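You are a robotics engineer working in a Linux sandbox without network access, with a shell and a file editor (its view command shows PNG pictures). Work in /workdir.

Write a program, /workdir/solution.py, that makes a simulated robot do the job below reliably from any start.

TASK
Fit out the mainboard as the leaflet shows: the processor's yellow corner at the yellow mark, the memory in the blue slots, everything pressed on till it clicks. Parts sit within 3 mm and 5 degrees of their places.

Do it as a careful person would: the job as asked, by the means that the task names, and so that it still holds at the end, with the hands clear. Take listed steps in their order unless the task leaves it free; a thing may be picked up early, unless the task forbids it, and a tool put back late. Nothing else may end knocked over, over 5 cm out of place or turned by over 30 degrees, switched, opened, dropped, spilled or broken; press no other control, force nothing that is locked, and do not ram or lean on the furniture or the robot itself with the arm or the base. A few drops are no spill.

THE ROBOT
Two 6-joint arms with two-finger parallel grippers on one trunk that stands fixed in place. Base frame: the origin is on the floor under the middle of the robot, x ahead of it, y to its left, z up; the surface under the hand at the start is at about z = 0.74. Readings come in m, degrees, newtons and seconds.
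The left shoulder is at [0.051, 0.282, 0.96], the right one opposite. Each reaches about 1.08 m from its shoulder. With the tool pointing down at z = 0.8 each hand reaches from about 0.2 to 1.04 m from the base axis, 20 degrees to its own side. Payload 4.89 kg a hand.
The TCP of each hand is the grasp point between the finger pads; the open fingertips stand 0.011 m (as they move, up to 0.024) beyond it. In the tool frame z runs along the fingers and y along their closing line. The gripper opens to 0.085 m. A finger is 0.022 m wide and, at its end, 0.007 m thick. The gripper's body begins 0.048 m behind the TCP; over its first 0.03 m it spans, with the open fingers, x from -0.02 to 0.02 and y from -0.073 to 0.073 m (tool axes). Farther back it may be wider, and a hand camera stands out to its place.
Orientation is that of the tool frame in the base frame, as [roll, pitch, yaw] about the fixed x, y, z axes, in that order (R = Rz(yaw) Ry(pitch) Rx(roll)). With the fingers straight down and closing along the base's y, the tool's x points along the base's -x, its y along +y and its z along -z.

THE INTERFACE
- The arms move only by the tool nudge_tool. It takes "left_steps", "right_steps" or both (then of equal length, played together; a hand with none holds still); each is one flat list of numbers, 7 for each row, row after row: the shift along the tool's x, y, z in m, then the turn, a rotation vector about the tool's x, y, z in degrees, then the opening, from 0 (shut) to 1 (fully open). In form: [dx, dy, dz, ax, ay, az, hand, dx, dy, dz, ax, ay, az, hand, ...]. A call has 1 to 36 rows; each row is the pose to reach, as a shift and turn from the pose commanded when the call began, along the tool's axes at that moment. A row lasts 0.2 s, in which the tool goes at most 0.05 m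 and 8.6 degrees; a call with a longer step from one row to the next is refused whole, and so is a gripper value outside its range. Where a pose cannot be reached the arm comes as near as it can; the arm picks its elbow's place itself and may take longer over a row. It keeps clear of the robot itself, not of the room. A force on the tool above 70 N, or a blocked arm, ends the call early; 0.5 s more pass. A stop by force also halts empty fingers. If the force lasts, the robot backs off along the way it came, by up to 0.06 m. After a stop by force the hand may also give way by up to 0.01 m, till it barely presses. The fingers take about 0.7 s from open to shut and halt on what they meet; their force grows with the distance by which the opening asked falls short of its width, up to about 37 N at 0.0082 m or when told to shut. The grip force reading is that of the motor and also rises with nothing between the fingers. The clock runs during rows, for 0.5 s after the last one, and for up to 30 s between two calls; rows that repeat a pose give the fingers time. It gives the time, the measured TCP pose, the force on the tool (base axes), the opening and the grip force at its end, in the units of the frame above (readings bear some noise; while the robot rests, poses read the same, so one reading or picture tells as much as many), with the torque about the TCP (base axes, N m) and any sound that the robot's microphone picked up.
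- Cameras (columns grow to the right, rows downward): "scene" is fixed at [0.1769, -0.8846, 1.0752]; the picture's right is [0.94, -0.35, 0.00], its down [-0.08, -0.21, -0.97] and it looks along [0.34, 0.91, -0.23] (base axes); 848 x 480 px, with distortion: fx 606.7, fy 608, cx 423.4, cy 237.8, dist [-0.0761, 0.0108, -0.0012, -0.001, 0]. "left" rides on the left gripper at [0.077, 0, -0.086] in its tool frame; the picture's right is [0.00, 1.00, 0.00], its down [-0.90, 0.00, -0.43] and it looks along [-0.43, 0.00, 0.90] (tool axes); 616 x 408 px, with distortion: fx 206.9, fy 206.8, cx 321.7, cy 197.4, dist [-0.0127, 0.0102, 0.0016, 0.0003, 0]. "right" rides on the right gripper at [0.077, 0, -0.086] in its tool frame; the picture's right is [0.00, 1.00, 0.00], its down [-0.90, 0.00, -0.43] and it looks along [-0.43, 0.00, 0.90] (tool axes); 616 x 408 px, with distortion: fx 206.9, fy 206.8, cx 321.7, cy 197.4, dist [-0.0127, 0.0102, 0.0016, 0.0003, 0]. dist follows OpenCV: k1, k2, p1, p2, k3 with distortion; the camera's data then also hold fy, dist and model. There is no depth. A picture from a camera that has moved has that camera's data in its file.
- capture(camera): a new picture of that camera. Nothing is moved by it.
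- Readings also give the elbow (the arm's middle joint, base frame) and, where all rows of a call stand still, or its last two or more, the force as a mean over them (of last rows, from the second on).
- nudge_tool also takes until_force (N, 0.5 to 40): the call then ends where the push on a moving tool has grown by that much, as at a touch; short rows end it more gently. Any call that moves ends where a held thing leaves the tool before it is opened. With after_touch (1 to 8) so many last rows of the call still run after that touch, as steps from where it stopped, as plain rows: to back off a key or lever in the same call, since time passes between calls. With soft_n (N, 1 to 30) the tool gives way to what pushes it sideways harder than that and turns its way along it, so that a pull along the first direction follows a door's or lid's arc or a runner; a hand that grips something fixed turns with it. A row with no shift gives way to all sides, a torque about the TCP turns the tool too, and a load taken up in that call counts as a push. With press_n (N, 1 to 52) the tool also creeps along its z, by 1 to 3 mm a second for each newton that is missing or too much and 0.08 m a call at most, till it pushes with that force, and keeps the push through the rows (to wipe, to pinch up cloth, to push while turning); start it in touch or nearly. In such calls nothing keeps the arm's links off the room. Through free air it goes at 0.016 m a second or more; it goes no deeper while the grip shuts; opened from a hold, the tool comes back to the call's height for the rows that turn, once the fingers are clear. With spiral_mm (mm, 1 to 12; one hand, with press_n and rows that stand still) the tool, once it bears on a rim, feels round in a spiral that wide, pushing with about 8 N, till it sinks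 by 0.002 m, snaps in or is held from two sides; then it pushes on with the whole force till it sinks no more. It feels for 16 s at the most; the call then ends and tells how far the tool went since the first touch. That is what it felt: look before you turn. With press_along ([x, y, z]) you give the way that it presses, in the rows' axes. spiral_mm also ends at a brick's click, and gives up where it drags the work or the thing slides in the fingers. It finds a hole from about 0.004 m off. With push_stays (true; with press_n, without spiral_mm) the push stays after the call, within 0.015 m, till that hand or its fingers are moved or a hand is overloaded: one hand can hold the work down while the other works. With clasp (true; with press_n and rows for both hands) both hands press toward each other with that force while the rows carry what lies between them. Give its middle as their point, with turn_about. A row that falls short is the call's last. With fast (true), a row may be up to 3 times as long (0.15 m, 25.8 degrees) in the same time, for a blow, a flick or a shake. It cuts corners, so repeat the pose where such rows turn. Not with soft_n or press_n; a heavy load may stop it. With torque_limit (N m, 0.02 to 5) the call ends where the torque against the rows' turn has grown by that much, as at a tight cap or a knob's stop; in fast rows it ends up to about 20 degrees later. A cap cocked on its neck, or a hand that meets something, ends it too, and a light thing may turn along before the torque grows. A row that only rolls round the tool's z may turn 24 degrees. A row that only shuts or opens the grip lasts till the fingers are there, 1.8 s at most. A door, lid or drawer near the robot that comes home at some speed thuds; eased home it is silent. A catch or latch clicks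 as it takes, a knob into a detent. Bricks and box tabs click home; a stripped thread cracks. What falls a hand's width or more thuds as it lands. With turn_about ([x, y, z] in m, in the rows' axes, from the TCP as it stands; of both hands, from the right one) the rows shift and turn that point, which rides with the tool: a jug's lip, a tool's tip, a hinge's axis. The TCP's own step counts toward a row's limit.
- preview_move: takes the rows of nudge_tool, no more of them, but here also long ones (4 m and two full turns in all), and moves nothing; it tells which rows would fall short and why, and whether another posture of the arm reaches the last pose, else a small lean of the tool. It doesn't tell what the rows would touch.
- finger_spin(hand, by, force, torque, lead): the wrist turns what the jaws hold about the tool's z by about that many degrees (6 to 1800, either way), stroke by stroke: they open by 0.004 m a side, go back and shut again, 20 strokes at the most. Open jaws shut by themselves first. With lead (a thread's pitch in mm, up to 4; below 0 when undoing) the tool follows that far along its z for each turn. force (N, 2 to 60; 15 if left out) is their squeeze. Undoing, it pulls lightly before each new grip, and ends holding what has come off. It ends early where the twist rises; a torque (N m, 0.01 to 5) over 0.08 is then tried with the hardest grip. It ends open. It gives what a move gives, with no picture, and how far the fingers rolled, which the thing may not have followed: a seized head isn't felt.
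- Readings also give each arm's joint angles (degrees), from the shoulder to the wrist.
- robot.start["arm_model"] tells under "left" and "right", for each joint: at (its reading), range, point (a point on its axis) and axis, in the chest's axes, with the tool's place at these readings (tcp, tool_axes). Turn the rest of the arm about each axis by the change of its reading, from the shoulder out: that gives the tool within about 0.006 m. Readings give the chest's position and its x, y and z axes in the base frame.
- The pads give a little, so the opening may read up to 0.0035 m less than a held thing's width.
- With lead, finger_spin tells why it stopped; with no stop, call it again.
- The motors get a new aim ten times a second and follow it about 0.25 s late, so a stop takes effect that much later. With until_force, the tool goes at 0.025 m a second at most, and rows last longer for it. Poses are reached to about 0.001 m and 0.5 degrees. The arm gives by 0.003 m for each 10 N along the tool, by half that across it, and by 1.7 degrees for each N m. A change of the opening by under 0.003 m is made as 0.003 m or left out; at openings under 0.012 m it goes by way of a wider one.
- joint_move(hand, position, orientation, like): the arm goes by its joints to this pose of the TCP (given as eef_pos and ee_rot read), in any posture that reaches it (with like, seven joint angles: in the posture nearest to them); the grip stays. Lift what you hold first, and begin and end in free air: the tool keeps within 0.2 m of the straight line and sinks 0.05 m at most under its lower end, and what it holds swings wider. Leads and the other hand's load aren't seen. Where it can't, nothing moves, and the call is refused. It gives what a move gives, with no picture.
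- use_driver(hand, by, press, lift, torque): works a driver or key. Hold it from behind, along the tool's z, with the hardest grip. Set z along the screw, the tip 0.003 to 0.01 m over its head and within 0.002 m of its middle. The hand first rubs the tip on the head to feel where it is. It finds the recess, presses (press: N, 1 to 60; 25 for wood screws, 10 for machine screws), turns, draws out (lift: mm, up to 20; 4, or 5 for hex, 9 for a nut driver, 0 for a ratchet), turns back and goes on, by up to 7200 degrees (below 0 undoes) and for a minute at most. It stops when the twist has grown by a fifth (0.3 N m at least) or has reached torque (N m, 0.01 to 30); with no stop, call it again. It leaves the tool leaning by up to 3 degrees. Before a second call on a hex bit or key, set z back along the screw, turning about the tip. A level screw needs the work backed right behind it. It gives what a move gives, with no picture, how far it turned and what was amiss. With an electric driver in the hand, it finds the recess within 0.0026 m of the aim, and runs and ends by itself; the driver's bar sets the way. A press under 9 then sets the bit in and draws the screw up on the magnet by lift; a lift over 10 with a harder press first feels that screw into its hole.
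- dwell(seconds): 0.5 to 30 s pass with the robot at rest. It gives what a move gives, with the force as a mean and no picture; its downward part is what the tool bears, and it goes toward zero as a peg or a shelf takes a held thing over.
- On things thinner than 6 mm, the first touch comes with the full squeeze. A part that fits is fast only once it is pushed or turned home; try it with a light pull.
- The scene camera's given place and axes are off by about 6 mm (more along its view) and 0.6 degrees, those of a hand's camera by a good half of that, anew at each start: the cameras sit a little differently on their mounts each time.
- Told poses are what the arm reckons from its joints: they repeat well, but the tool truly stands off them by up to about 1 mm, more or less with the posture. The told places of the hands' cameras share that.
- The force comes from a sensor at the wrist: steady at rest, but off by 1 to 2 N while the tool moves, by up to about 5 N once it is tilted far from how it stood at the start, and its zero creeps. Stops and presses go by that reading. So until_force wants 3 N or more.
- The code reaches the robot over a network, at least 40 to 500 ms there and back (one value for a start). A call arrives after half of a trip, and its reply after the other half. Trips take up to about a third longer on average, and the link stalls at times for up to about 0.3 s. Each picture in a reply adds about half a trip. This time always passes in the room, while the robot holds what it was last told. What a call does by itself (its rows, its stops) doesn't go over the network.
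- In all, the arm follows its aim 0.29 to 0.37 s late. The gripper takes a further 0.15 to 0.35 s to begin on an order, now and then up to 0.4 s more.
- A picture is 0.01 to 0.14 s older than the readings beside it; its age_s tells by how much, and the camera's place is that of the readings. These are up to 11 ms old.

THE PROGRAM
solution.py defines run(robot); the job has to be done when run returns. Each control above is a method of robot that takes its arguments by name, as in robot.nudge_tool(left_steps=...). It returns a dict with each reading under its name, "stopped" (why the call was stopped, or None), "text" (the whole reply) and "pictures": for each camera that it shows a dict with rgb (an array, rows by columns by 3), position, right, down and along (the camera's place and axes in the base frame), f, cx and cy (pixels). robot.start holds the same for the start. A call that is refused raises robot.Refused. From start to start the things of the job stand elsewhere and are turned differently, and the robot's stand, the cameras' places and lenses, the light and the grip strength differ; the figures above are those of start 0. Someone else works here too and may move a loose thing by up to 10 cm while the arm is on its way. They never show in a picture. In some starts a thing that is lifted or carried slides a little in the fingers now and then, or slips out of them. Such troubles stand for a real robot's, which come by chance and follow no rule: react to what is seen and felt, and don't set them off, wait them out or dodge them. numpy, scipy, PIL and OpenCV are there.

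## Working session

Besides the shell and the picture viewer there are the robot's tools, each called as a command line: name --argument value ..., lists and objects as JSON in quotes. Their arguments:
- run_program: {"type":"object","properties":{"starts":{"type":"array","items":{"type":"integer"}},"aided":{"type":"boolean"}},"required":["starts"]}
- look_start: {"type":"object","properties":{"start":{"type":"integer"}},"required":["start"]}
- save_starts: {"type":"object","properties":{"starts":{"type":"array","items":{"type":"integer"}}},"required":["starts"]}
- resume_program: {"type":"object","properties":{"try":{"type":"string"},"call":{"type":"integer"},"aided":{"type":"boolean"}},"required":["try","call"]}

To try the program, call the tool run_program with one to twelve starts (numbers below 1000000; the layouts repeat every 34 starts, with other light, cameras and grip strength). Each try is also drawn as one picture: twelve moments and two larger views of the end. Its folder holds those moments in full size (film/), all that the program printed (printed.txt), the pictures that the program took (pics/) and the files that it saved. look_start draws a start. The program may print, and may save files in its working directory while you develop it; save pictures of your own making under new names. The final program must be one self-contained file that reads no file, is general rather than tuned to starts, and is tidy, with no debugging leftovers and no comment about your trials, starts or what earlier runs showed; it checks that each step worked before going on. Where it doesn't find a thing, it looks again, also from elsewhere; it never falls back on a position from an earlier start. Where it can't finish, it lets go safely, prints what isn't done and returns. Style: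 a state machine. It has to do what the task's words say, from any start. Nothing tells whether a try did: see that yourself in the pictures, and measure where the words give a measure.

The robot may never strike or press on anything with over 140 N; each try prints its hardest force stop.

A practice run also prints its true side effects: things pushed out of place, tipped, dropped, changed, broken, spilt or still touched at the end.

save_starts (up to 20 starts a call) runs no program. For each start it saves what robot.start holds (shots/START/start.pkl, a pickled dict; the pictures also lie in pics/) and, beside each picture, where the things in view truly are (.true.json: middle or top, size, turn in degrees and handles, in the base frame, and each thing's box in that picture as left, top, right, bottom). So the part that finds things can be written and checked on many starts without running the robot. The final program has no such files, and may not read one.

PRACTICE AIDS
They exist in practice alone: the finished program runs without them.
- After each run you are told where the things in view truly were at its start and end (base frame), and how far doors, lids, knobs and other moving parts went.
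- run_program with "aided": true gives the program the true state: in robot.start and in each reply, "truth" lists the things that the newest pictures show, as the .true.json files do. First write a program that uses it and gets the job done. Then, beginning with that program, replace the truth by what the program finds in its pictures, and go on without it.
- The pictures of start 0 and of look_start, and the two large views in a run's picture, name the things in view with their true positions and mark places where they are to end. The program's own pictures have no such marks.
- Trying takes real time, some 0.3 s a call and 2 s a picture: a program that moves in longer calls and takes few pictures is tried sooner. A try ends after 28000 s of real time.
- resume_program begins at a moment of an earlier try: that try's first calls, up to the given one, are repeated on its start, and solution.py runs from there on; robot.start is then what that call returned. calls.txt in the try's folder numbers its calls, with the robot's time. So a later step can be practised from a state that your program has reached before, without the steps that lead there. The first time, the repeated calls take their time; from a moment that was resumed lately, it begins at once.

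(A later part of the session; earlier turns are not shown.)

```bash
            raise Setback(f'it is {max(heights):.1f} mm above and {distance:.1f} mm beside its place')
        return self.tick_off()

    def tick_off(self):
        self.part.seated = True
        self.todo.pop(0)
        return State.CHOOSE

    # -- when things go wrong, and at the end

    def recover(self):
        """Frees the empty hands, and takes the part up again from wherever it is now."""
        part = self.part
        for hand in self.bench.hands:
            if not hand.load and spot(hand.pose)[Z] < self.bench.table + 240:
                self.let_go(hand, max(hand.opening, hand.width + 5 * (hand.opening == 0)))
        if not part:
            return State.FIND_BOARD
        if part.holder:
            self.bench.rest(part.holder.other)
            part.holder.feel(25, 18, (0, 0, 1), slow=0)
            return State.MEASURE
        drift = part.middle - spot(self.source, part.kind.shape.middle)
        part.pose = shift(*drift[:2]) @ self.source
        return State.LOCATE

    def finish(self):
        """Lets go of what is still held, takes the hands clear and tells what is left undone."""
        for hand in sorted(self.bench.hands, key=lambda hand: bool(hand.load)):
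            try:
                if hand.load:
                    self.lay_down()
                self.bench.rest(hand)
            except self.troubles as trouble:
                print(f'the {hand.side} hand stays where it is: {trouble}')
        if self.todo:
            print('not fitted:', ', '.join(kind.name for kind, _ in self.todo))
        else:
            print('the mainboard is fitted out')
        return State.DONE


def run(robot):
    Job(robot).run()
EOF
python3 - <<'EOF'
from edit import *
sub('src/c1_vision.py',("Fit = namedtuple('Fit', 'pose quality spread')\n","Fit = namedtuple('Fit', 'pose quality')\nquality = attrgetter('quality')\n"),("Fit(pose, 0.0, np.inf)","Fit(pose, 0.0)"))
between('src/c1_vision.py',"    quality = weights.sum()","\n\n\ndef colour_agreement",'''    shown = min(sum(search.share for search in searches) / min(len(views), 2), 1)
    return Fit(pose, weights.sum() / (len(weights) + 8) * np.sqrt(shown)
               * np.mean(np.concatenate(agreement + [[0.5]])))''')
sub('src/a_geometry.py',("from itertools import product\n","from itertools import product\nfrom operator import attrgetter\n"))
sub('src/b1_models.py',("        return [turn('z', 360 * k / self.symmetry) for k in range(self.symmetry)]","        return np.array([turn('z', 360 * k / self.symmetry) for k in range(self.symmetry)])"))
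sub('src/c2_search.py',("key=lambda fit: -fit.quality)","key=quality, reverse=True)"))
sub('src/f_bench.py',("CLUTTER_HEIGHT = 45    # long ways stay above this, since loose things may have been moved\n",""),
 ("            others.append(Body(TABLE, shift(z=self.table + CLUTTER_HEIGHT)))","            # Long ways keep above what may have been moved or has not been found yet.\n            others.append(Body(TABLE, shift(z=self.table + (45 if self.parts else 100))))"))
EOF
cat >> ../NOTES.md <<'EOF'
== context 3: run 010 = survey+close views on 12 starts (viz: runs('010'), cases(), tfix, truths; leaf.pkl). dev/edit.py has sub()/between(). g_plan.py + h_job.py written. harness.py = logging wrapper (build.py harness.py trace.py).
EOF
cat > ev3.py <<'EOF'
class Fake:
    start=pickle.load(open('../shots/0/start.pkl','rb'))
def bench_of(R):
    B=Bench(Fake);B.board=tboard(R);B.fixtures=tfix(R);L=pickle.load(open(R.d+'/leaf.pkl','rb'));B.fixtures.append(Body(LEAFLET,shift(*spot(L)[:2],740)@turn('z',yaw_of(L))))
    for r,F in zip(RACKS,B.fixtures[1:]): B.parts+=[Part(k,F.pose@shift(*p)) for k,p in r.stock]
    B.parts+=[Part(k,shift(*spot(p)[:2],740)@turn('z',yaw_of(p))) for k,p,_ in truths(R.tag('survey')) if k in(FAN,PROCESSOR_SINK,NARROW_SINK,SQUARE_SINK)]
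    for h in B.hands: h.reading=shift(420,h.outward*480,1000)
    return B
def desc(s):
    if s is None or s.pose is None: return '-'
    at=s.pose@s.grasp.hold;return '%s(w%.0f o%.0f y%.0f t%.0f c%.1f+%.1f)'%(s.hand.side[0],s.grasp.width,s.opening,yaw_of(at),tilt_of(at),s.cost,s.grasp.cost)
def rdesc(r): return 'NONE' if not r else desc(r.start)+('=>' if r.final else '->')+desc(r.goal)+(' taker '+desc(r.taker) if r.taker else '')
EOF
cat ev3.py >> viz.py; ./py <<'EOF'
for n in (27,1):
    B=bench_of(Run(f'010_start{n}'))
    for k in KINDS:
        for s in k.seats:
            seat=B.board@shift(*s);c=[p for p in B.parts if p.kind is k and not p.seated]
            if not c: continue
            p=min(c,key=lambda p:norm(p.middle-spot(seat)));t=time.time()
            r=plan_route(B,p,seat,list(product(B.hands,grasps_of(k))))
            if n==27 or k is PROCESSOR_SINK: print(n,k.name,len(grasps_of(k)),rdesc(r),'%.1fs'%(time.time()-t))
            p.pose=seat;p.seated=True
EOF
```

```text
27 processor 1016 l(w38 o60 y0 t0 c0.7+0.0)=>l(w38 o46 y0 t0 c0.9+0.0) 0.2s
27 processor heat sink 384 l(w58 o80 y74 t0 c1.2+0.0)=>l(w58 o72 y-0 t0 c0.0+0.0) 0.2s
27 push pin 660 r(w12 o34 y-0 t15 c0.5+0.4)=>r(w12 o20 y30 t15 c1.5+0.4) 0.2s
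27 push pin 660 r(w12 o34 y0 t0 c0.0+0.0)=>r(w12 o20 y-30 t0 c0.6+0.0) 0.1s
27 push pin 660 r(w12 o34 y0 t0 c0.0+0.0)=>r(w12 o20 y-30 t0 c1.1+0.0) 0.1s
27 push pin 660 r(w12 o34 y-0 t0 c0.0+0.0)=>r(w12 o20 y30 t0 c0.6+0.0) 0.1s
27 cooler fan 960 r(w60 o82 y49 t0 c0.2+0.0)=>r(w60 o74 y0 t0 c0.7+0.0) 0.2s
27 narrow heat sink 960 l(w44 o66 y81 t0 c0.8+4.6)=>l(w44 o50 y-0 t0 c0.5+4.6) 0.3s
27 memory stick 916 l(w1 o23 y0 t0 c0.0+0.0)=>l(w1 o5 y0 t0 c0.0+0.0) 0.2s
27 memory stick 916 l(w1 o23 y0 t0 c0.0+0.0)=>l(w1 o5 y0 t0 c0.0+0.0) 0.1s
27 memory stick 916 l(w1 o23 y0 t0 c0.0+0.0)=>l(w1 o5 y0 t0 c0.0+0.0) 0.1s
27 memory stick 916 l(w1 o23 y0 t0 c0.0+0.0)=>l(w1 o5 y0 t0 c1.2+0.0) 0.1s
27 security module 668 l(w18 o31 y0 t0 c0.6+0.0)=>l(w18 o24 y0 t0 c0.0+0.0) 0.2s
27 coin cell 480 r(w20 o42 y0 t0 c0.0+0.0)=>r(w20 o26 y0 t0 c1.4+0.0) 0.2s
27 network card 694 l(w2 o24 y90 t0 c0.7+0.0)=>l(w2 o13 y90 t0 c0.7+0.0) 0.2s
27 video card 931 l(w13 o35 y90 t0 c0.7+0.0)=>l(w13 o23 y90 t0 c0.7+0.0) 0.2s
1 processor heat sink 384 r(w58 o80 y34 t15 c0.6+0.0)=>r(w58 o72 y0 t15 c0.5+0.0) 0.0s
```

```bash
cd /workdir; ls; ls dev dev/src; wc -l dev/src/*.py; cat dev/build.py; cat dev/harness.py
```

```text
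dev
pics
runs
shots
solution.py
start0
dev:
I.npy
Z.npy
_tmp.py
ba.pkl
ba.py
base0.py
build.py
cal6.py
core.py
crop.py
edit.py
ev1.py
ev2.py
ev3.py
frame.py
geo.py
harness.py
hts.py
marks.npy
marks.py
mont.py
py
r5l.pkl
r6.pkl
r7l.pkl
rk.py
side.py
slips.py
src
sweep.py
t_model.py
t_survey.py
tab.py
viz.py

dev/src:
a_geometry.py
b1_models.py
b2_marks.py
c1_vision.py
c2_search.py
d_hand.py
e_board.py
f_bench.py
g_plan.py
h_job.py
  308 dev/src/a_geometry.py
  206 dev/src/b1_models.py
   22 dev/src/b2_marks.py
  240 dev/src/c1_vision.py
  134 dev/src/c2_search.py
  157 dev/src/d_hand.py
   64 dev/src/e_board.py
   92 dev/src/f_bench.py
  145 dev/src/g_plan.py
  425 dev/src/h_job.py
 1793 total
import sys,glob
src=''.join(open(f).read() for f in sorted(glob.glob('/workdir/dev/src/*.py')))
src=src.rstrip()+'\n'
open('/workdir/dev/core.py','w').write(src)
if len(sys.argv)>1:
    extra=''.join('\n\n'+open('/workdir/dev/'+f).read() for f in sys.argv[1:] if f!='final')
    open('/workdir/solution.py','w').write(src+extra)
import pickle,time as _t
np.set_printoptions(precision=1,suppress=True,linewidth=200)
LOG=[];TRUTH={};TAG=['']
class Spy:
    def __init__(s,r): s.r=r;s.start=r.start;s.Refused=r.Refused;s.n=0;s.last=r.start
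    def __getattr__(s,k):
        f=getattr(s.r,k)
        def g(**a):
            s.n+=1;s.last=f(**a);return s.last
        return g
_look=Hand.look
def _l(H):
    v=_look(H);v.i=H.robot.n
    LOG.append(dict(n=H.robot.n,tag=TAG[0],side=H.side,pose=v.pose,hands=[(h.pose,h.width) for h in (H,H.other)],gains=TABLE_GREY/np.median(H.table_colours,0),truth=H.robot.last.get('truth'),board=BENCH[0].board,
        fixtures=[(SHAPES.index(b.shape),b.pose) for b in BENCH[0].fixtures],parts=[(KINDS.index(p.kind),p.pose,bool(p.holder),p.seated) for p in BENCH[0].parts]))
    pickle.dump(LOG,open('log.pkl','wb'));return v
Hand.look=_l
SHAPES=[BOARD,LEAFLET]+[r.shape for r in RACKS]
BENCH=[None];_bi=Bench.__init__
def _b(s,r): _bi(s,r);BENCH[0]=s
Bench.__init__=_b
```

```bash
cd /workdir/dev/src; cat a_geometry.py b1_models.py
```

```text
"""Fits out a mainboard with two arms, part by part in the leaflet's order.

Every part is found by fitting a solid model of it to the hand cameras' pictures.  One hand
picks it up, both cameras measure how it sits in the fingers, and the hand sets it on its
seat and presses it home.  Lengths are in mm, angles in degrees, poses are 4 x 4 matrices.
"""
from collections import namedtuple
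from copy import copy
from dataclasses import dataclass
from enum import Enum, auto
from functools import cached_property, lru_cache
from itertools import product
from operator import attrgetter

import cv2
import numpy as np
from numpy.linalg import inv, norm
from scipy.optimize import least_squares
from scipy.spatial import cKDTree
from scipy.spatial.transform import Rotation

X, Y, Z = range(3)


# ------------------------------------------------------------------------------------ poses

def shift(x=0.0, y=0.0, z=0.0):
    pose = np.eye(4)
    pose[:3, 3] = x, y, z
    return pose


def turn(axes, degrees):
    pose = np.eye(4)
    pose[:3, :3] = Rotation.from_euler(axes, degrees, degrees=True).as_matrix()
    return pose


def carry(pose, points):
    """Maps points from a pose's own frame into its parent's; takes stacks of poses too."""
    return points @ np.swapaxes(pose[..., :3, :3], -1, -2) + pose[..., None, :3, 3]


def spot(pose, point=(0, 0, 0)):
    return pose[..., :3, :3] @ np.asarray(point, float) + pose[..., :3, 3]


def stepped(pose, step, pivot=(0, 0, 0)):
    """Shifts a pose by step[:3] and turns it by step[3:] (radians) about a point of its own."""
    step = np.asarray(step, float)
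    spin = Rotation.from_rotvec(step[..., 3:].reshape(-1, 3)).as_matrix()
    moved = np.broadcast_to(pose, step.shape[:-1] + (4, 4)).copy()
    moved[..., :3, :3] = spin.reshape(step.shape[:-1] + (3, 3)) @ pose[..., :3, :3]
    moved[..., :3, 3] += step[..., :3] + spot(pose, pivot) - spot(moved, pivot)
    return moved


def step_between(start, end, pivot=(0, 0, 0)):
    spin = Rotation.from_matrix(end[:3, :3] @ start[:3, :3].T).as_rotvec()
    return np.r_[spot(end, pivot) - spot(start, pivot), spin]


def apart(start, end, pivot=(0, 0, 0)):
    """Distance and angle between two poses."""
    step = step_between(start, end, pivot)
    return norm(step[:3]), np.degrees(norm(step[3:]))


def unit(vectors):
    return vectors / (norm(vectors, axis=-1, keepdims=True) + 1e-12)


def tilt_of(pose):
    return np.degrees(np.arccos(np.clip(pose[..., Z, Z], -1, 1)))


def yaw_of(pose):
    return np.degrees(np.arctan2(pose[..., Y, X] - pose[..., X, Y],
                                 pose[..., X, X] + pose[..., Y, Y]))


def levelled(pose):
    return shift(*spot(pose)) @ turn('z', yaw_of(pose))


# ---------------------------------------------------------------------------------- colours

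TABLE_GREY = 150.0
ANY = (0, 360)
# Ranges of hue, saturation and brightness (the table has 1) in a white-balanced picture.
TONES = {
    'green': ((105, 170), (0.24, 1), (0.12, 1.3)),
    'blue': ((200, 238), (0.36, 1), (0.15, 1.7)),
    'red': ((-20, 15), (0.33, 1), (0.20, 1.7)),
    'gold': ((30, 60), (0.45, 1), (0.15, 1.7)),
    'purple': ((245, 290), (0.30, 1), (0.35, 1.7)),
    'black': (ANY, (0, 0.28), (0, 0.54)),
    'dark': (ANY, (0, 0.55), (0, 0.65)),
    'grey': (ANY, (0, 0.22), (0.22, 0.85)),
    'white': (ANY, (0, 0.20), (0.80, 2)),
    'light': (ANY, (0, 0.28), (0.62, 2)),
    'metal': (ANY, (0, 0.28), (0.30, 2)),
    'plain': (ANY, (0, 0.30), (0, 2)),
    'other': (ANY, (0, 1), (0, 2)),
}
TONE = {name: index for index, name in enumerate(TONES)}


@lru_cache(None)
def tone_table():
    """How well each of 64 x 64 x 64 colours fits each tone, from 0 to 1."""
    levels = (np.arange(64, dtype=np.float32) * 4 + 2) / np.float32(TABLE_GREY)
    colours = np.stack(np.meshgrid(levels, levels, levels, indexing='ij'), -1)
    hue, saturation, value = cv2.cvtColor(colours.reshape(1, -1, 3), cv2.COLOR_RGB2HSV)[0].T
    saturation = saturation * value / np.maximum(value, 0.3)

    def within(x, limits, softness):
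        return np.clip(1 - np.maximum(limits[0] - x, x - limits[1]) / softness, 0, 1)

    rows = []
    for hues, saturations, values in TONES.values():
        middle = np.mean(hues)
        rows.append(within((hue - middle + 180) % 360 + middle - 180, hues, 15)
                    * within(saturation, saturations, 0.18) * within(value, values, 0.15))
    return np.array(rows, np.float32)


def likeness(colours, tones):
    cell = np.clip(colours, 0, 255).astype(np.int32) >> 2
    return tone_table()[tones, cell[..., 0] << 12 | cell[..., 1] << 6 | cell[..., 2]]


# ----------------------------------------------------------------------------------- solids

Prism = namedtuple('Prism', 'corners tone')
Outline = namedtuple('Outline', 'points across inner outer')


def prism(section, extent, tone='other', axis=Z):
    """A convex section, given in the two axes that follow `axis`, drawn out along it."""
    corners = [(u, v, level) for level in extent for u, v in section]
    return Prism(np.roll(np.array(corners, float), axis + 1, axis=1), TONE[tone])


def box(x, y, z, tone='other'):
    """Each extent is a pair of limits, or half a width about zero."""
    (x0, x1), (y0, y1), z = ((-e, e) if np.isscalar(e) else e for e in (x, y, z))
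    return prism([(x0, y0), (x1, y0), (x1, y1), (x0, y1)], z, tone)


def about(middle, half):
    return middle - half, middle + half


def drum(radius, z, tone='other', x=0.0, y=0.0, sides=20):
    angles = np.linspace(0, 2 * np.pi, sides, endpoint=False)
    return prism(np.c_[x + radius * np.cos(angles), y + radius * np.sin(angles)], z, tone)


class Shape:
    """A union of convex prisms that can be tested against rays and against other shapes."""

    def __init__(self, *prisms):
        self.prisms = prisms
        self.corners = np.vstack([p.corners for p in prisms])
        self.middle = (self.corners.min(0) + self.corners.max(0)) / 2
        self.radius = norm(self.corners - self.middle, axis=1).max()
        planes = [self._planes(p.corners) for p in prisms]
        self.normals = np.vstack([normals for normals, _ in planes])
        self.offsets = np.concatenate([offsets for _, offsets in planes])
        self.first_plane = np.cumsum([0] + [len(offsets) for _, offsets in planes[:-1]])
        self.first_corner = np.cumsum([0] + [len(p.corners) for p in prisms[:-1]])
        self.tones = np.array([p.tone for p in prisms])

    @staticmethod
    def _planes(corners):
        """Outward normals and offsets of a prism's sides, then of its two ends."""
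        low, high = np.split(corners, 2)
        along = high[0] - low[0]
        normals = unit(np.vstack([np.cross(np.roll(low, -1, 0) - low, along), -along, along]))
        anchors = np.vstack([low, low[0], high[0]])
        normals *= np.sign(np.sum(normals * (anchors - corners.mean(0)), 1))[:, None]
        return normals, np.sum(normals * anchors, 1)

    def cast(self, eye, targets):
        """Distance to the first hit (inf for none) and its tone, for rays through targets."""
        slope = (unit(targets - eye) @ self.normals.T + 1e-9).astype(np.float32)
        crossing = (self.offsets - self.normals @ eye).astype(np.float32) / slope
        enter = np.maximum.reduceat(np.where(slope < 0, crossing, -np.inf), self.first_plane, 1)
        leave = np.minimum.reduceat(np.where(slope > 0, crossing, np.inf), self.first_plane, 1)
        enter[(enter > leave) | (enter < 0)] = np.inf
        distance = enter.min(1)
        return distance, np.where(distance < np.inf, self.tones[enter.argmin(1)], TONE['other'])

    def heights_over(self, other, pose):
        """How far each prism of another shape, posed in this one's frame, stays off each of ours."""
        height = carry(pose, other.corners) @ self.normals.T - self.offsets
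        lowest = np.minimum.reduceat(height, other.first_corner, 0)
        return np.maximum.reduceat(lowest, self.first_plane, 1)

    @cached_property
    def wrapping(self):
        """A box that holds the shape loosely."""
        return Shape(box(*zip(self.corners.min(0) - 3.5, self.corners.max(0) + 3.5)))

    @cached_property
    def edges(self):
        """Evenly spread points on all edges: point, tangent and the two adjoining normals."""
        spacing, rows = max(0.9, self.radius / 25), []
        for part, first in zip(self.prisms, self.first_plane):
            n = len(part.corners) // 2
            for i in range(n):
                j = (i + 1) % n
                for a, b, face in ((i, j, n), (n + i, n + j, n + 1), (j, n + j, j)):
                    start, run = part.corners[a], part.corners[b] - part.corners[a]
                    count = int(norm(run) / spacing + 0.6)
                    rows += [(start + run * (k + 0.5) / count, run, self.normals[first + i],
                              self.normals[first + face]) for k in range(count)]
        return np.array(rows).transpose(1, 0, 2)

    def outline(self, eye, gap):
        """The edge points at which an eye sees the shape end or change its tone."""
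        points, tangents, first, second = self.edges
        sight = points - eye
        rim = np.sum(sight * first, 1) * np.sum(sight * second, 1) < 0
        points, sight = points[rim], sight[rim]
        across = unit(np.cross(sight, tangents[rim]))
        across *= np.sign(np.sum(across * (first + second)[rim], 1))[:, None]
        probes = np.vstack([points + way * across for way in (0.02, -gap, gap)])
        distance, tones = (values.reshape(3, -1) for values in self.cast(eye, probes))
        keep = (distance[0] > norm(sight, axis=1) - 0.5) & (tones[1] != tones[2])
        keep &= tones[1] != TONE['other']
        return Outline(points[keep], across[keep], tones[1, keep], tones[2, keep])

    def surface(self, eye, count=24):
        """Points spread over what an eye sees of the shape, and their tones."""
        axes = np.linalg.svd((self.middle - eye)[None])[2][1:]
        flat = (self.corners - self.middle) @ axes.T
        axes = np.linalg.svd(flat, full_matrices=False)[2] @ axes
        extent = np.abs((self.corners - self.middle) @ axes.T).max(0)
        spread = np.arange(count ** 2)[:, None] * [0.7548777, 0.5698403] % 1 * 2 - 1
        targets = self.middle + (spread * extent) @ axes
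        distance, tones = self.cast(eye, targets)
        hit = distance < np.inf
        return eye + unit(targets - eye)[hit] * distance[hit, None], tones[hit]

    @cached_property
    def aspects(self):
        """Directions all around, and for each a fixed number of outline and surface points."""
        height = np.linspace(-0.99, 0.99, 80)
        angle, ring = np.arange(80) * 2.39996, np.sqrt(1 - height ** 2)
        directions = np.c_[ring * np.cos(angle), ring * np.sin(angle), height]

        def thinned(values):
            return values[np.linspace(0, len(values) - 1, 48).astype(int)]

        rows = []
        for eye in self.middle + directions * (200 + 2 * self.radius):
            rows.append([thinned(v) for v in (*self.outline(eye, 0.8), *self.surface(eye, 16))])
        return directions, [np.array(column) for column in zip(*rows)]


@dataclass(eq=False)
class Body:
    """A shape at a pose."""

    shape: Shape
    pose: np.ndarray

    @cached_property
    def bounds(self):
        corners = carry(self.pose, self.shape.corners)
        return corners.min(0), corners.max(0)

    @cached_property
    def back(self):
        return inv(self.pose)

    def top_under(self, point):
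        """The height at which a plumb line from a point meets the body."""
        ends = carry(self.back, np.array([point, point - np.array([0, 0, 1.0])]))
        return point[Z] - self.shape.cast(ends[0], ends[1:])[0][0]


def clearance(body, others, enough):
    """A lower bound on the gap between a body and some others; below zero where they overlap."""
    low, high = body.bounds
    for other in others:
        if np.maximum(other.bounds[0] - high, low - other.bounds[1]).max() < enough:
            gaps = np.maximum(other.shape.heights_over(body.shape, other.back @ body.pose),
                              body.shape.heights_over(other.shape, body.back @ other.pose).T)
            enough = min(enough, gaps.min())
    return enough


def hidden(eye, points, blockers):
    """Which of the points some body hides from the eye."""
    result = np.zeros(len(points), bool)
    if len(points):
        ranges = norm(points - eye, axis=1)
        low, high = np.minimum(points.min(0), eye), np.maximum(points.max(0), eye)
        for body in blockers:
            if np.maximum(body.bounds[0] - high, low - body.bounds[1]).max() < 0:
                distance, _ = body.shape.cast(spot(body.back, eye), carry(body.back, points))
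                result |= distance < ranges - 3
    return result


# ----------------------------------------------------------------------------------- models

CORNERS = list(product((1, -1), (1, -1)))
BOARD_HEIGHT = 19.6
SOCKET_X = 35

# The board's frame lies in the middle of its top face, with the ports toward +y.
BOARD = Shape(
    box(122, 122, (-1.6, 0), 'green'), box(137, 137, (-BOARD_HEIGHT, -9.6), 'metal'),
    box(about(SOCKET_X, 21.5), 21.5, (0, 2.9), 'black'),
    box(about(SOCKET_X, 16.5), 16.5, (0, 3), 'gold'),
    *[box(about(112 * i, 7), about(125 * j, 8), (-9.6, 3), 'red') for i, j in CORNERS],
    *[box(about(SOCKET_X + 39.5 * i, 7.5), about(39.5 * j, 7.5), (0, 13), 'black')
      for i, j in CORNERS],
    *[box(about(42, 68), about(y, 4), (0, 7), 'blue') for y in (-91, -72, 72, 91)],
    *[box(about(42, 68), about(y, 4), (0, 7), 'black') for y in (-81.5, -62.5, 62.5, 81.5)],
    *[box(about(42 + 70 * i, 2), about(77 * j, 18), (0, 13), 'white') for i, j in CORNERS],
    box(about(-50, 4.5), about(32, 46.5), (0, 11), 'black'),
    box(about(-92, 4.5), about(66, 14.5), (0, 11), 'white'),
    box(about(-104, 5.5), about(18, 10.5), (0, 7), 'red'),
    box(about(-78, 20.7), about(-84, 20.7), (0, 6), 'plain'),
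    box(about(104, 9.7), 52, (0, 6), 'plain'), box((86, 93), 40, (0, 8), 'black'),
    box((18, 70), (-118, -108), (0, 13), 'plain'),
    box((-7, 15), (102, 122), (0, 31.6), 'plain'), box((22, 74), (102, 122), (0, 27.6), 'plain'),
    box((81, 111), (102, 122), (0, 15.6), 'plain'),
    drum(12.5, (0, 3.5), 'black', -100, -22, sides=8),
    *[drum(3.5, (0, 8), 'metal', x, y, sides=4) for x, y in [
        (-110, 47), (-69, -48), (-37, -30), (-37, -41), (-64, 89), (-64, 99), (-92, -113),
        (-51, -112), (-40, -112)]])


def leaflet_patch(corners, depths, tone):
    flat = prism(corners, depths, tone, axis=X)
    return flat._replace(corners=carry(shift(z=5) @ turn('y', 29), flat.corners))


LEAFLET = Shape(leaflet_patch([(-219, 0), (219, 0), (226, 312), (-226, 312)], (-5, 9), 'light'),
                box((2, 180), 216, (0, 3), 'light'))
# The leaflet's lowest row of pictures, by which it is recognised.
LEAFLET_FOOT = Shape(
    leaflet_patch([(-216, 0), (110, 0), (110, 96), (-216, 96)], (0, 6), 'light'),
    leaflet_patch([(74, 31), (45, 86), (-26, 66), (1, 10)], (-0.2, 0), 'dark'),
    leaflet_patch([(-93, 9), (-93, 79), (-166, 79), (-166, 9)], (-0.2, 0), 'dark'))

# A grip pinches its frame's origin along the frame's y, with the fingertips `depth` beyond it.
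Grip = namedtuple('Grip', 'frame width depth')
CROSSWISE = turn('z', 90)
FLATWISE = turn('x', 90)


@dataclass(eq=False)
class Kind:
    """A sort of part; its frame lies at its foot and, once it is seated, parallel to the board's."""

    name: str
    shape: Shape
    seats: list              # where the parts of this kind go, in the board's frame
    grips: list              # the best first
    quality: float           # the least quality of a fit by which it counts as seen
    rim: float               # height over the seat at which it meets the seat's rim
    catch: float             # height at which it rests, or is let go, once it has entered
    symmetry: int = 1        # how many turns about z leave it the same
    lookalikes: int = 1      # how many turns leave it the same but for marks and fins
    reversible: bool = False  # whether it has the same outline upside down
    finned: bool = False     # whether fins run along its x
    stands: bool = True      # whether it stands upright on the bare table
    clicks: bool = True
    sunken: bool = False     # whether its seat leaves no room for the fingers
    slack: float = 8.0       # how much wider the fingers open to let it go
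    push_at: tuple = ((0, 0),)

    @cached_property
    def turns(self):
        return np.array([turn('z', 360 * k / self.symmetry) for k in range(self.symmetry)])


PROCESSOR = Kind(
    'processor',
    Shape(box(18.75, 18.75, (0, 1.2), 'green'), box(16, 16, (1.2, 4.4), 'metal'),
          prism([(-15.6, 15.6), (-15.6, 6), (-6, 15.6)], (4.4, 4.45), 'gold')),
    seats=[(SOCKET_X, 0, 3)],
    grips=[Grip(shift(z=0.6) @ way, 37.5, 3.2) for way in (shift(), CROSSWISE)]
    + [Grip(shift(z=4) @ way, 32, 2.3) for way in (shift(), CROSSWISE)],
    quality=0.33, rim=4, catch=3.5, lookalikes=4, clicks=False, sunken=True)

PROCESSOR_SINK = Kind(
    'processor heat sink',
    Shape(drum(16, (0, 3), 'red', sides=8), box(44, 44, (3, 6), 'grey'),
          box(29, 29, (6, 31.8), 'metal'), box(29, 29, (31.8, 32), 'plain'),
          *[drum(2.4, (2.9, 6.1), 'dark', 37.5 * i, 37.5 * j, sides=8) for i, j in CORNERS],
          *[box(about(25 * i, 3.2), about(25 * j, 3.2), (32, 33), 'black') for i, j in CORNERS]),
    seats=[(SOCKET_X, 0, 7.4)],
    grips=[Grip(shift(z=22) @ way, 58, 10) for way in (shift(), CROSSWISE)],
    quality=0.36, rim=6, catch=0, symmetry=2, lookalikes=4, finned=True, clicks=False, slack=14)

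PIN = Kind(
    'push pin',
    Shape(drum(2.2, (0.5, 12.5), 'light', sides=10), drum(4.2, (12.5, 25), 'black', sides=14),
          drum(6, (25, 36), 'black')),
    seats=[(SOCKET_X + 37.5 * i, 37.5 * j, 0.9) for i, j in CORNERS],
    grips=[Grip(shift(z=30.5), 12, 7.5), Grip(shift(z=16), 8.4, 3.5)],
    quality=0.36, rim=13, catch=9, symmetry=24, stands=False)

FAN = Kind(
    'cooler fan',
    Shape(prism([(30, 27.5), (27.5, 30), (-27.5, 30), (-30, 27.5), (-30, -27.5), (-27.5, -30),
                 (27.5, -30), (30, -27.5)], (0, 15), 'dark'),
          drum(10.3, (15, 15.05), 'purple'), box((-30.05, -30), (-22, -15), (4.5, 10.5), 'light'),
          *[drum(2.2, (-0.05, 15.05), 'black', 25 * i, 25 * j, sides=10) for i, j in CORNERS]),
    seats=[(SOCKET_X, 0, 39.4)],
    grips=[Grip(shift(z=7.5) @ way, 60, 5.5) for way in (shift(), CROSSWISE)],
    quality=0.36, rim=5, catch=3, lookalikes=4, reversible=True, slack=14)

SQUARE_SINK = Kind(
    'square heat sink', Shape(box(17.5, 17.9, (0, 18), 'gold')),
    seats=[(-78, -84, 2.5)],
    grips=[Grip(shift(z=12), 36, 6), Grip(shift(z=12) @ CROSSWISE, 35, 6)],
    quality=0.26, rim=4, catch=1.5, symmetry=2, lookalikes=4, reversible=True, finned=True)

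NARROW_SINK = Kind(
    'narrow heat sink', Shape(box(7, 22, (0, 24), 'blue')),
    seats=[(104, -27, 2.5), (104, 27, 2.5)],
    grips=[Grip(shift(z=17) @ CROSSWISE, 14, 6), Grip(shift(z=14), 44, 5)],
    quality=0.26, rim=4, catch=1.5, symmetry=2, reversible=True, finned=True, slack=6)

MEMORY = Kind(
    'memory stick',
    Shape(box(66.7, 0.65, (3.5, 31.25), 'green'), box(66.7, 0.65, (0, 3.5), 'gold'),
          *[box(about(side * (13.7 + 14.2 * k), 5.6), 1.8, (9.5, 22.5), 'black')
            for side in (-1, 1) for k in range(4)],
          box((-56, -15), (-1.9, -1.8), (10.5, 21.5), 'light')),
    seats=[(42, y, 2.5) for y in (-72, -91, 72, 91)],
    grips=[Grip(shift(z=27.5), 1.3, 3.9)]
    + [Grip(shift(x, 0, 15.6) @ FLATWISE, 31.25, 3) for x in (-30, 30)],
    quality=0.26, rim=11, catch=2, lookalikes=2, stands=False, slack=3.7,
    push_at=((0, 0), (-45, 0), (45, 0)))

MODULE = Kind(
    'security module',
    Shape(box(0.8, 9, (9, 28), 'green'), box(3, 7.75, (0, 9), 'black'),
          box((-2.3, -0.8), 5, (13, 22), 'black'), box((0.8, 2.3), 5, (13, 22), 'black')),
    seats=[(-104, 18, 2.3)],
    grips=[Grip(shift(z=22), 18, 8), Grip(shift(z=25) @ CROSSWISE, 1.6, 2.5),
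           Grip(shift(z=4.5), 15.5, 2.5)],
    quality=0.28, rim=5, catch=2, stands=False, slack=6)

COIN = Kind(
    'coin cell', Shape(drum(10, (0, 3.2), 'metal')),
    seats=[(-100, -22, 3.5)], grips=[Grip(shift(z=1.6), 20, 2.6)],
    quality=0.45, rim=4, catch=3, symmetry=24, reversible=True, sunken=True, slack=6)


def bracket(y):
    return [box((-14, 1.5), (y, y + 1), (8, 80), 'metal'), box((-14, 1.5), (y, y + 11), (79, 80), 'metal')]


NETWORK_CARD = Kind(
    'network card',
    Shape(box(0.8, (-27.7, 49.3), (8, 55.5), 'blue'), box(0.8, 10, (0, 8), 'gold'),
          box((-6.8, -0.8), (-7.7, 11.8), (8, 28.5), 'black'),
          box((-14, -0.8), (30.3, 49.3), (8, 24.5), 'metal'), *bracket(49.3)),
    seats=[(-92, 66, 3.2)],
    grips=[Grip(shift(0, 6, 46) @ CROSSWISE, 1.6, 9),
           Grip(shift(0, 28, 31.5) @ CROSSWISE @ FLATWISE, 47, 4),
           Grip(shift(0, -22, 31.5) @ CROSSWISE @ FLATWISE, 47, 4)],
    quality=0.24, rim=8.5, catch=3, stands=False, slack=11)

VIDEO_CARD = Kind(
    'video card',
    Shape(box(0.8, (-61.3, 84), (8, 63), 'red'), box(0.8, 42, (0, 8), 'gold'),
          box((-12.5, -0.8), (-44, 40), (8.5, 57.5), 'black'),
          box((-10, -0.8), (73, 84), (20.5, 55), 'metal'), *bracket(84)),
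    seats=[(-50, 32, 3.2)],
    grips=[Grip(shift(-5.8, 2, 50) @ CROSSWISE, 13.2, 11)]
    + [Grip(shift(0, y, 31.5) @ CROSSWISE @ FLATWISE, 63, 4) for y in (-28, 34)],
    quality=0.24, rim=8.5, catch=3, stands=False, slack=10, push_at=((0, 0), (0, -35), (0, 35)))

# The leaflet's order.
KINDS = [PROCESSOR, PROCESSOR_SINK, PIN, FAN, SQUARE_SINK, NARROW_SINK, MEMORY, MODULE, COIN,
         NETWORK_CARD, VIDEO_CARD]


@dataclass(eq=False)
class Rack:
    """A holder on the table, and the places in it at which it offers parts."""

    shape: Shape
    stock: list

    @cached_property
    def stocked(self):
        parts = [part._replace(corners=part.corners + place)
                 for kind, place in self.stock for part in kind.shape.prisms]
        return Shape(*self.shape.prisms, *parts)


RACKS = [
    Rack(Shape(box(25, 55, (0, 3), 'dark'), box(12, about(24, 12), (3, 14), 'dark'),
               drum(6, (3, 14), 'dark', 0, -36, sides=10)),
         [(PROCESSOR, (0, 24, 14)), (COIN, (0, -36, 14))]),
    Rack(Shape(box(78, 18, (0, 16.5), 'white')), [(PIN, (x, 0, 4)) for x in (60, 20, -20, -60)]),
    Rack(Shape(box(78, 70, (0, 12), 'white')), [(MEMORY, (0, y, 4)) for y in (-56, -20, 16, 52)]),
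    Rack(Shape(box(55, 85, (0, 12), 'white')),
         [(MODULE, (-30, -69, 3)), (NETWORK_CARD, (-25, 4, 4)), (VIDEO_CARD, (33, -8, 4))]),
]
```

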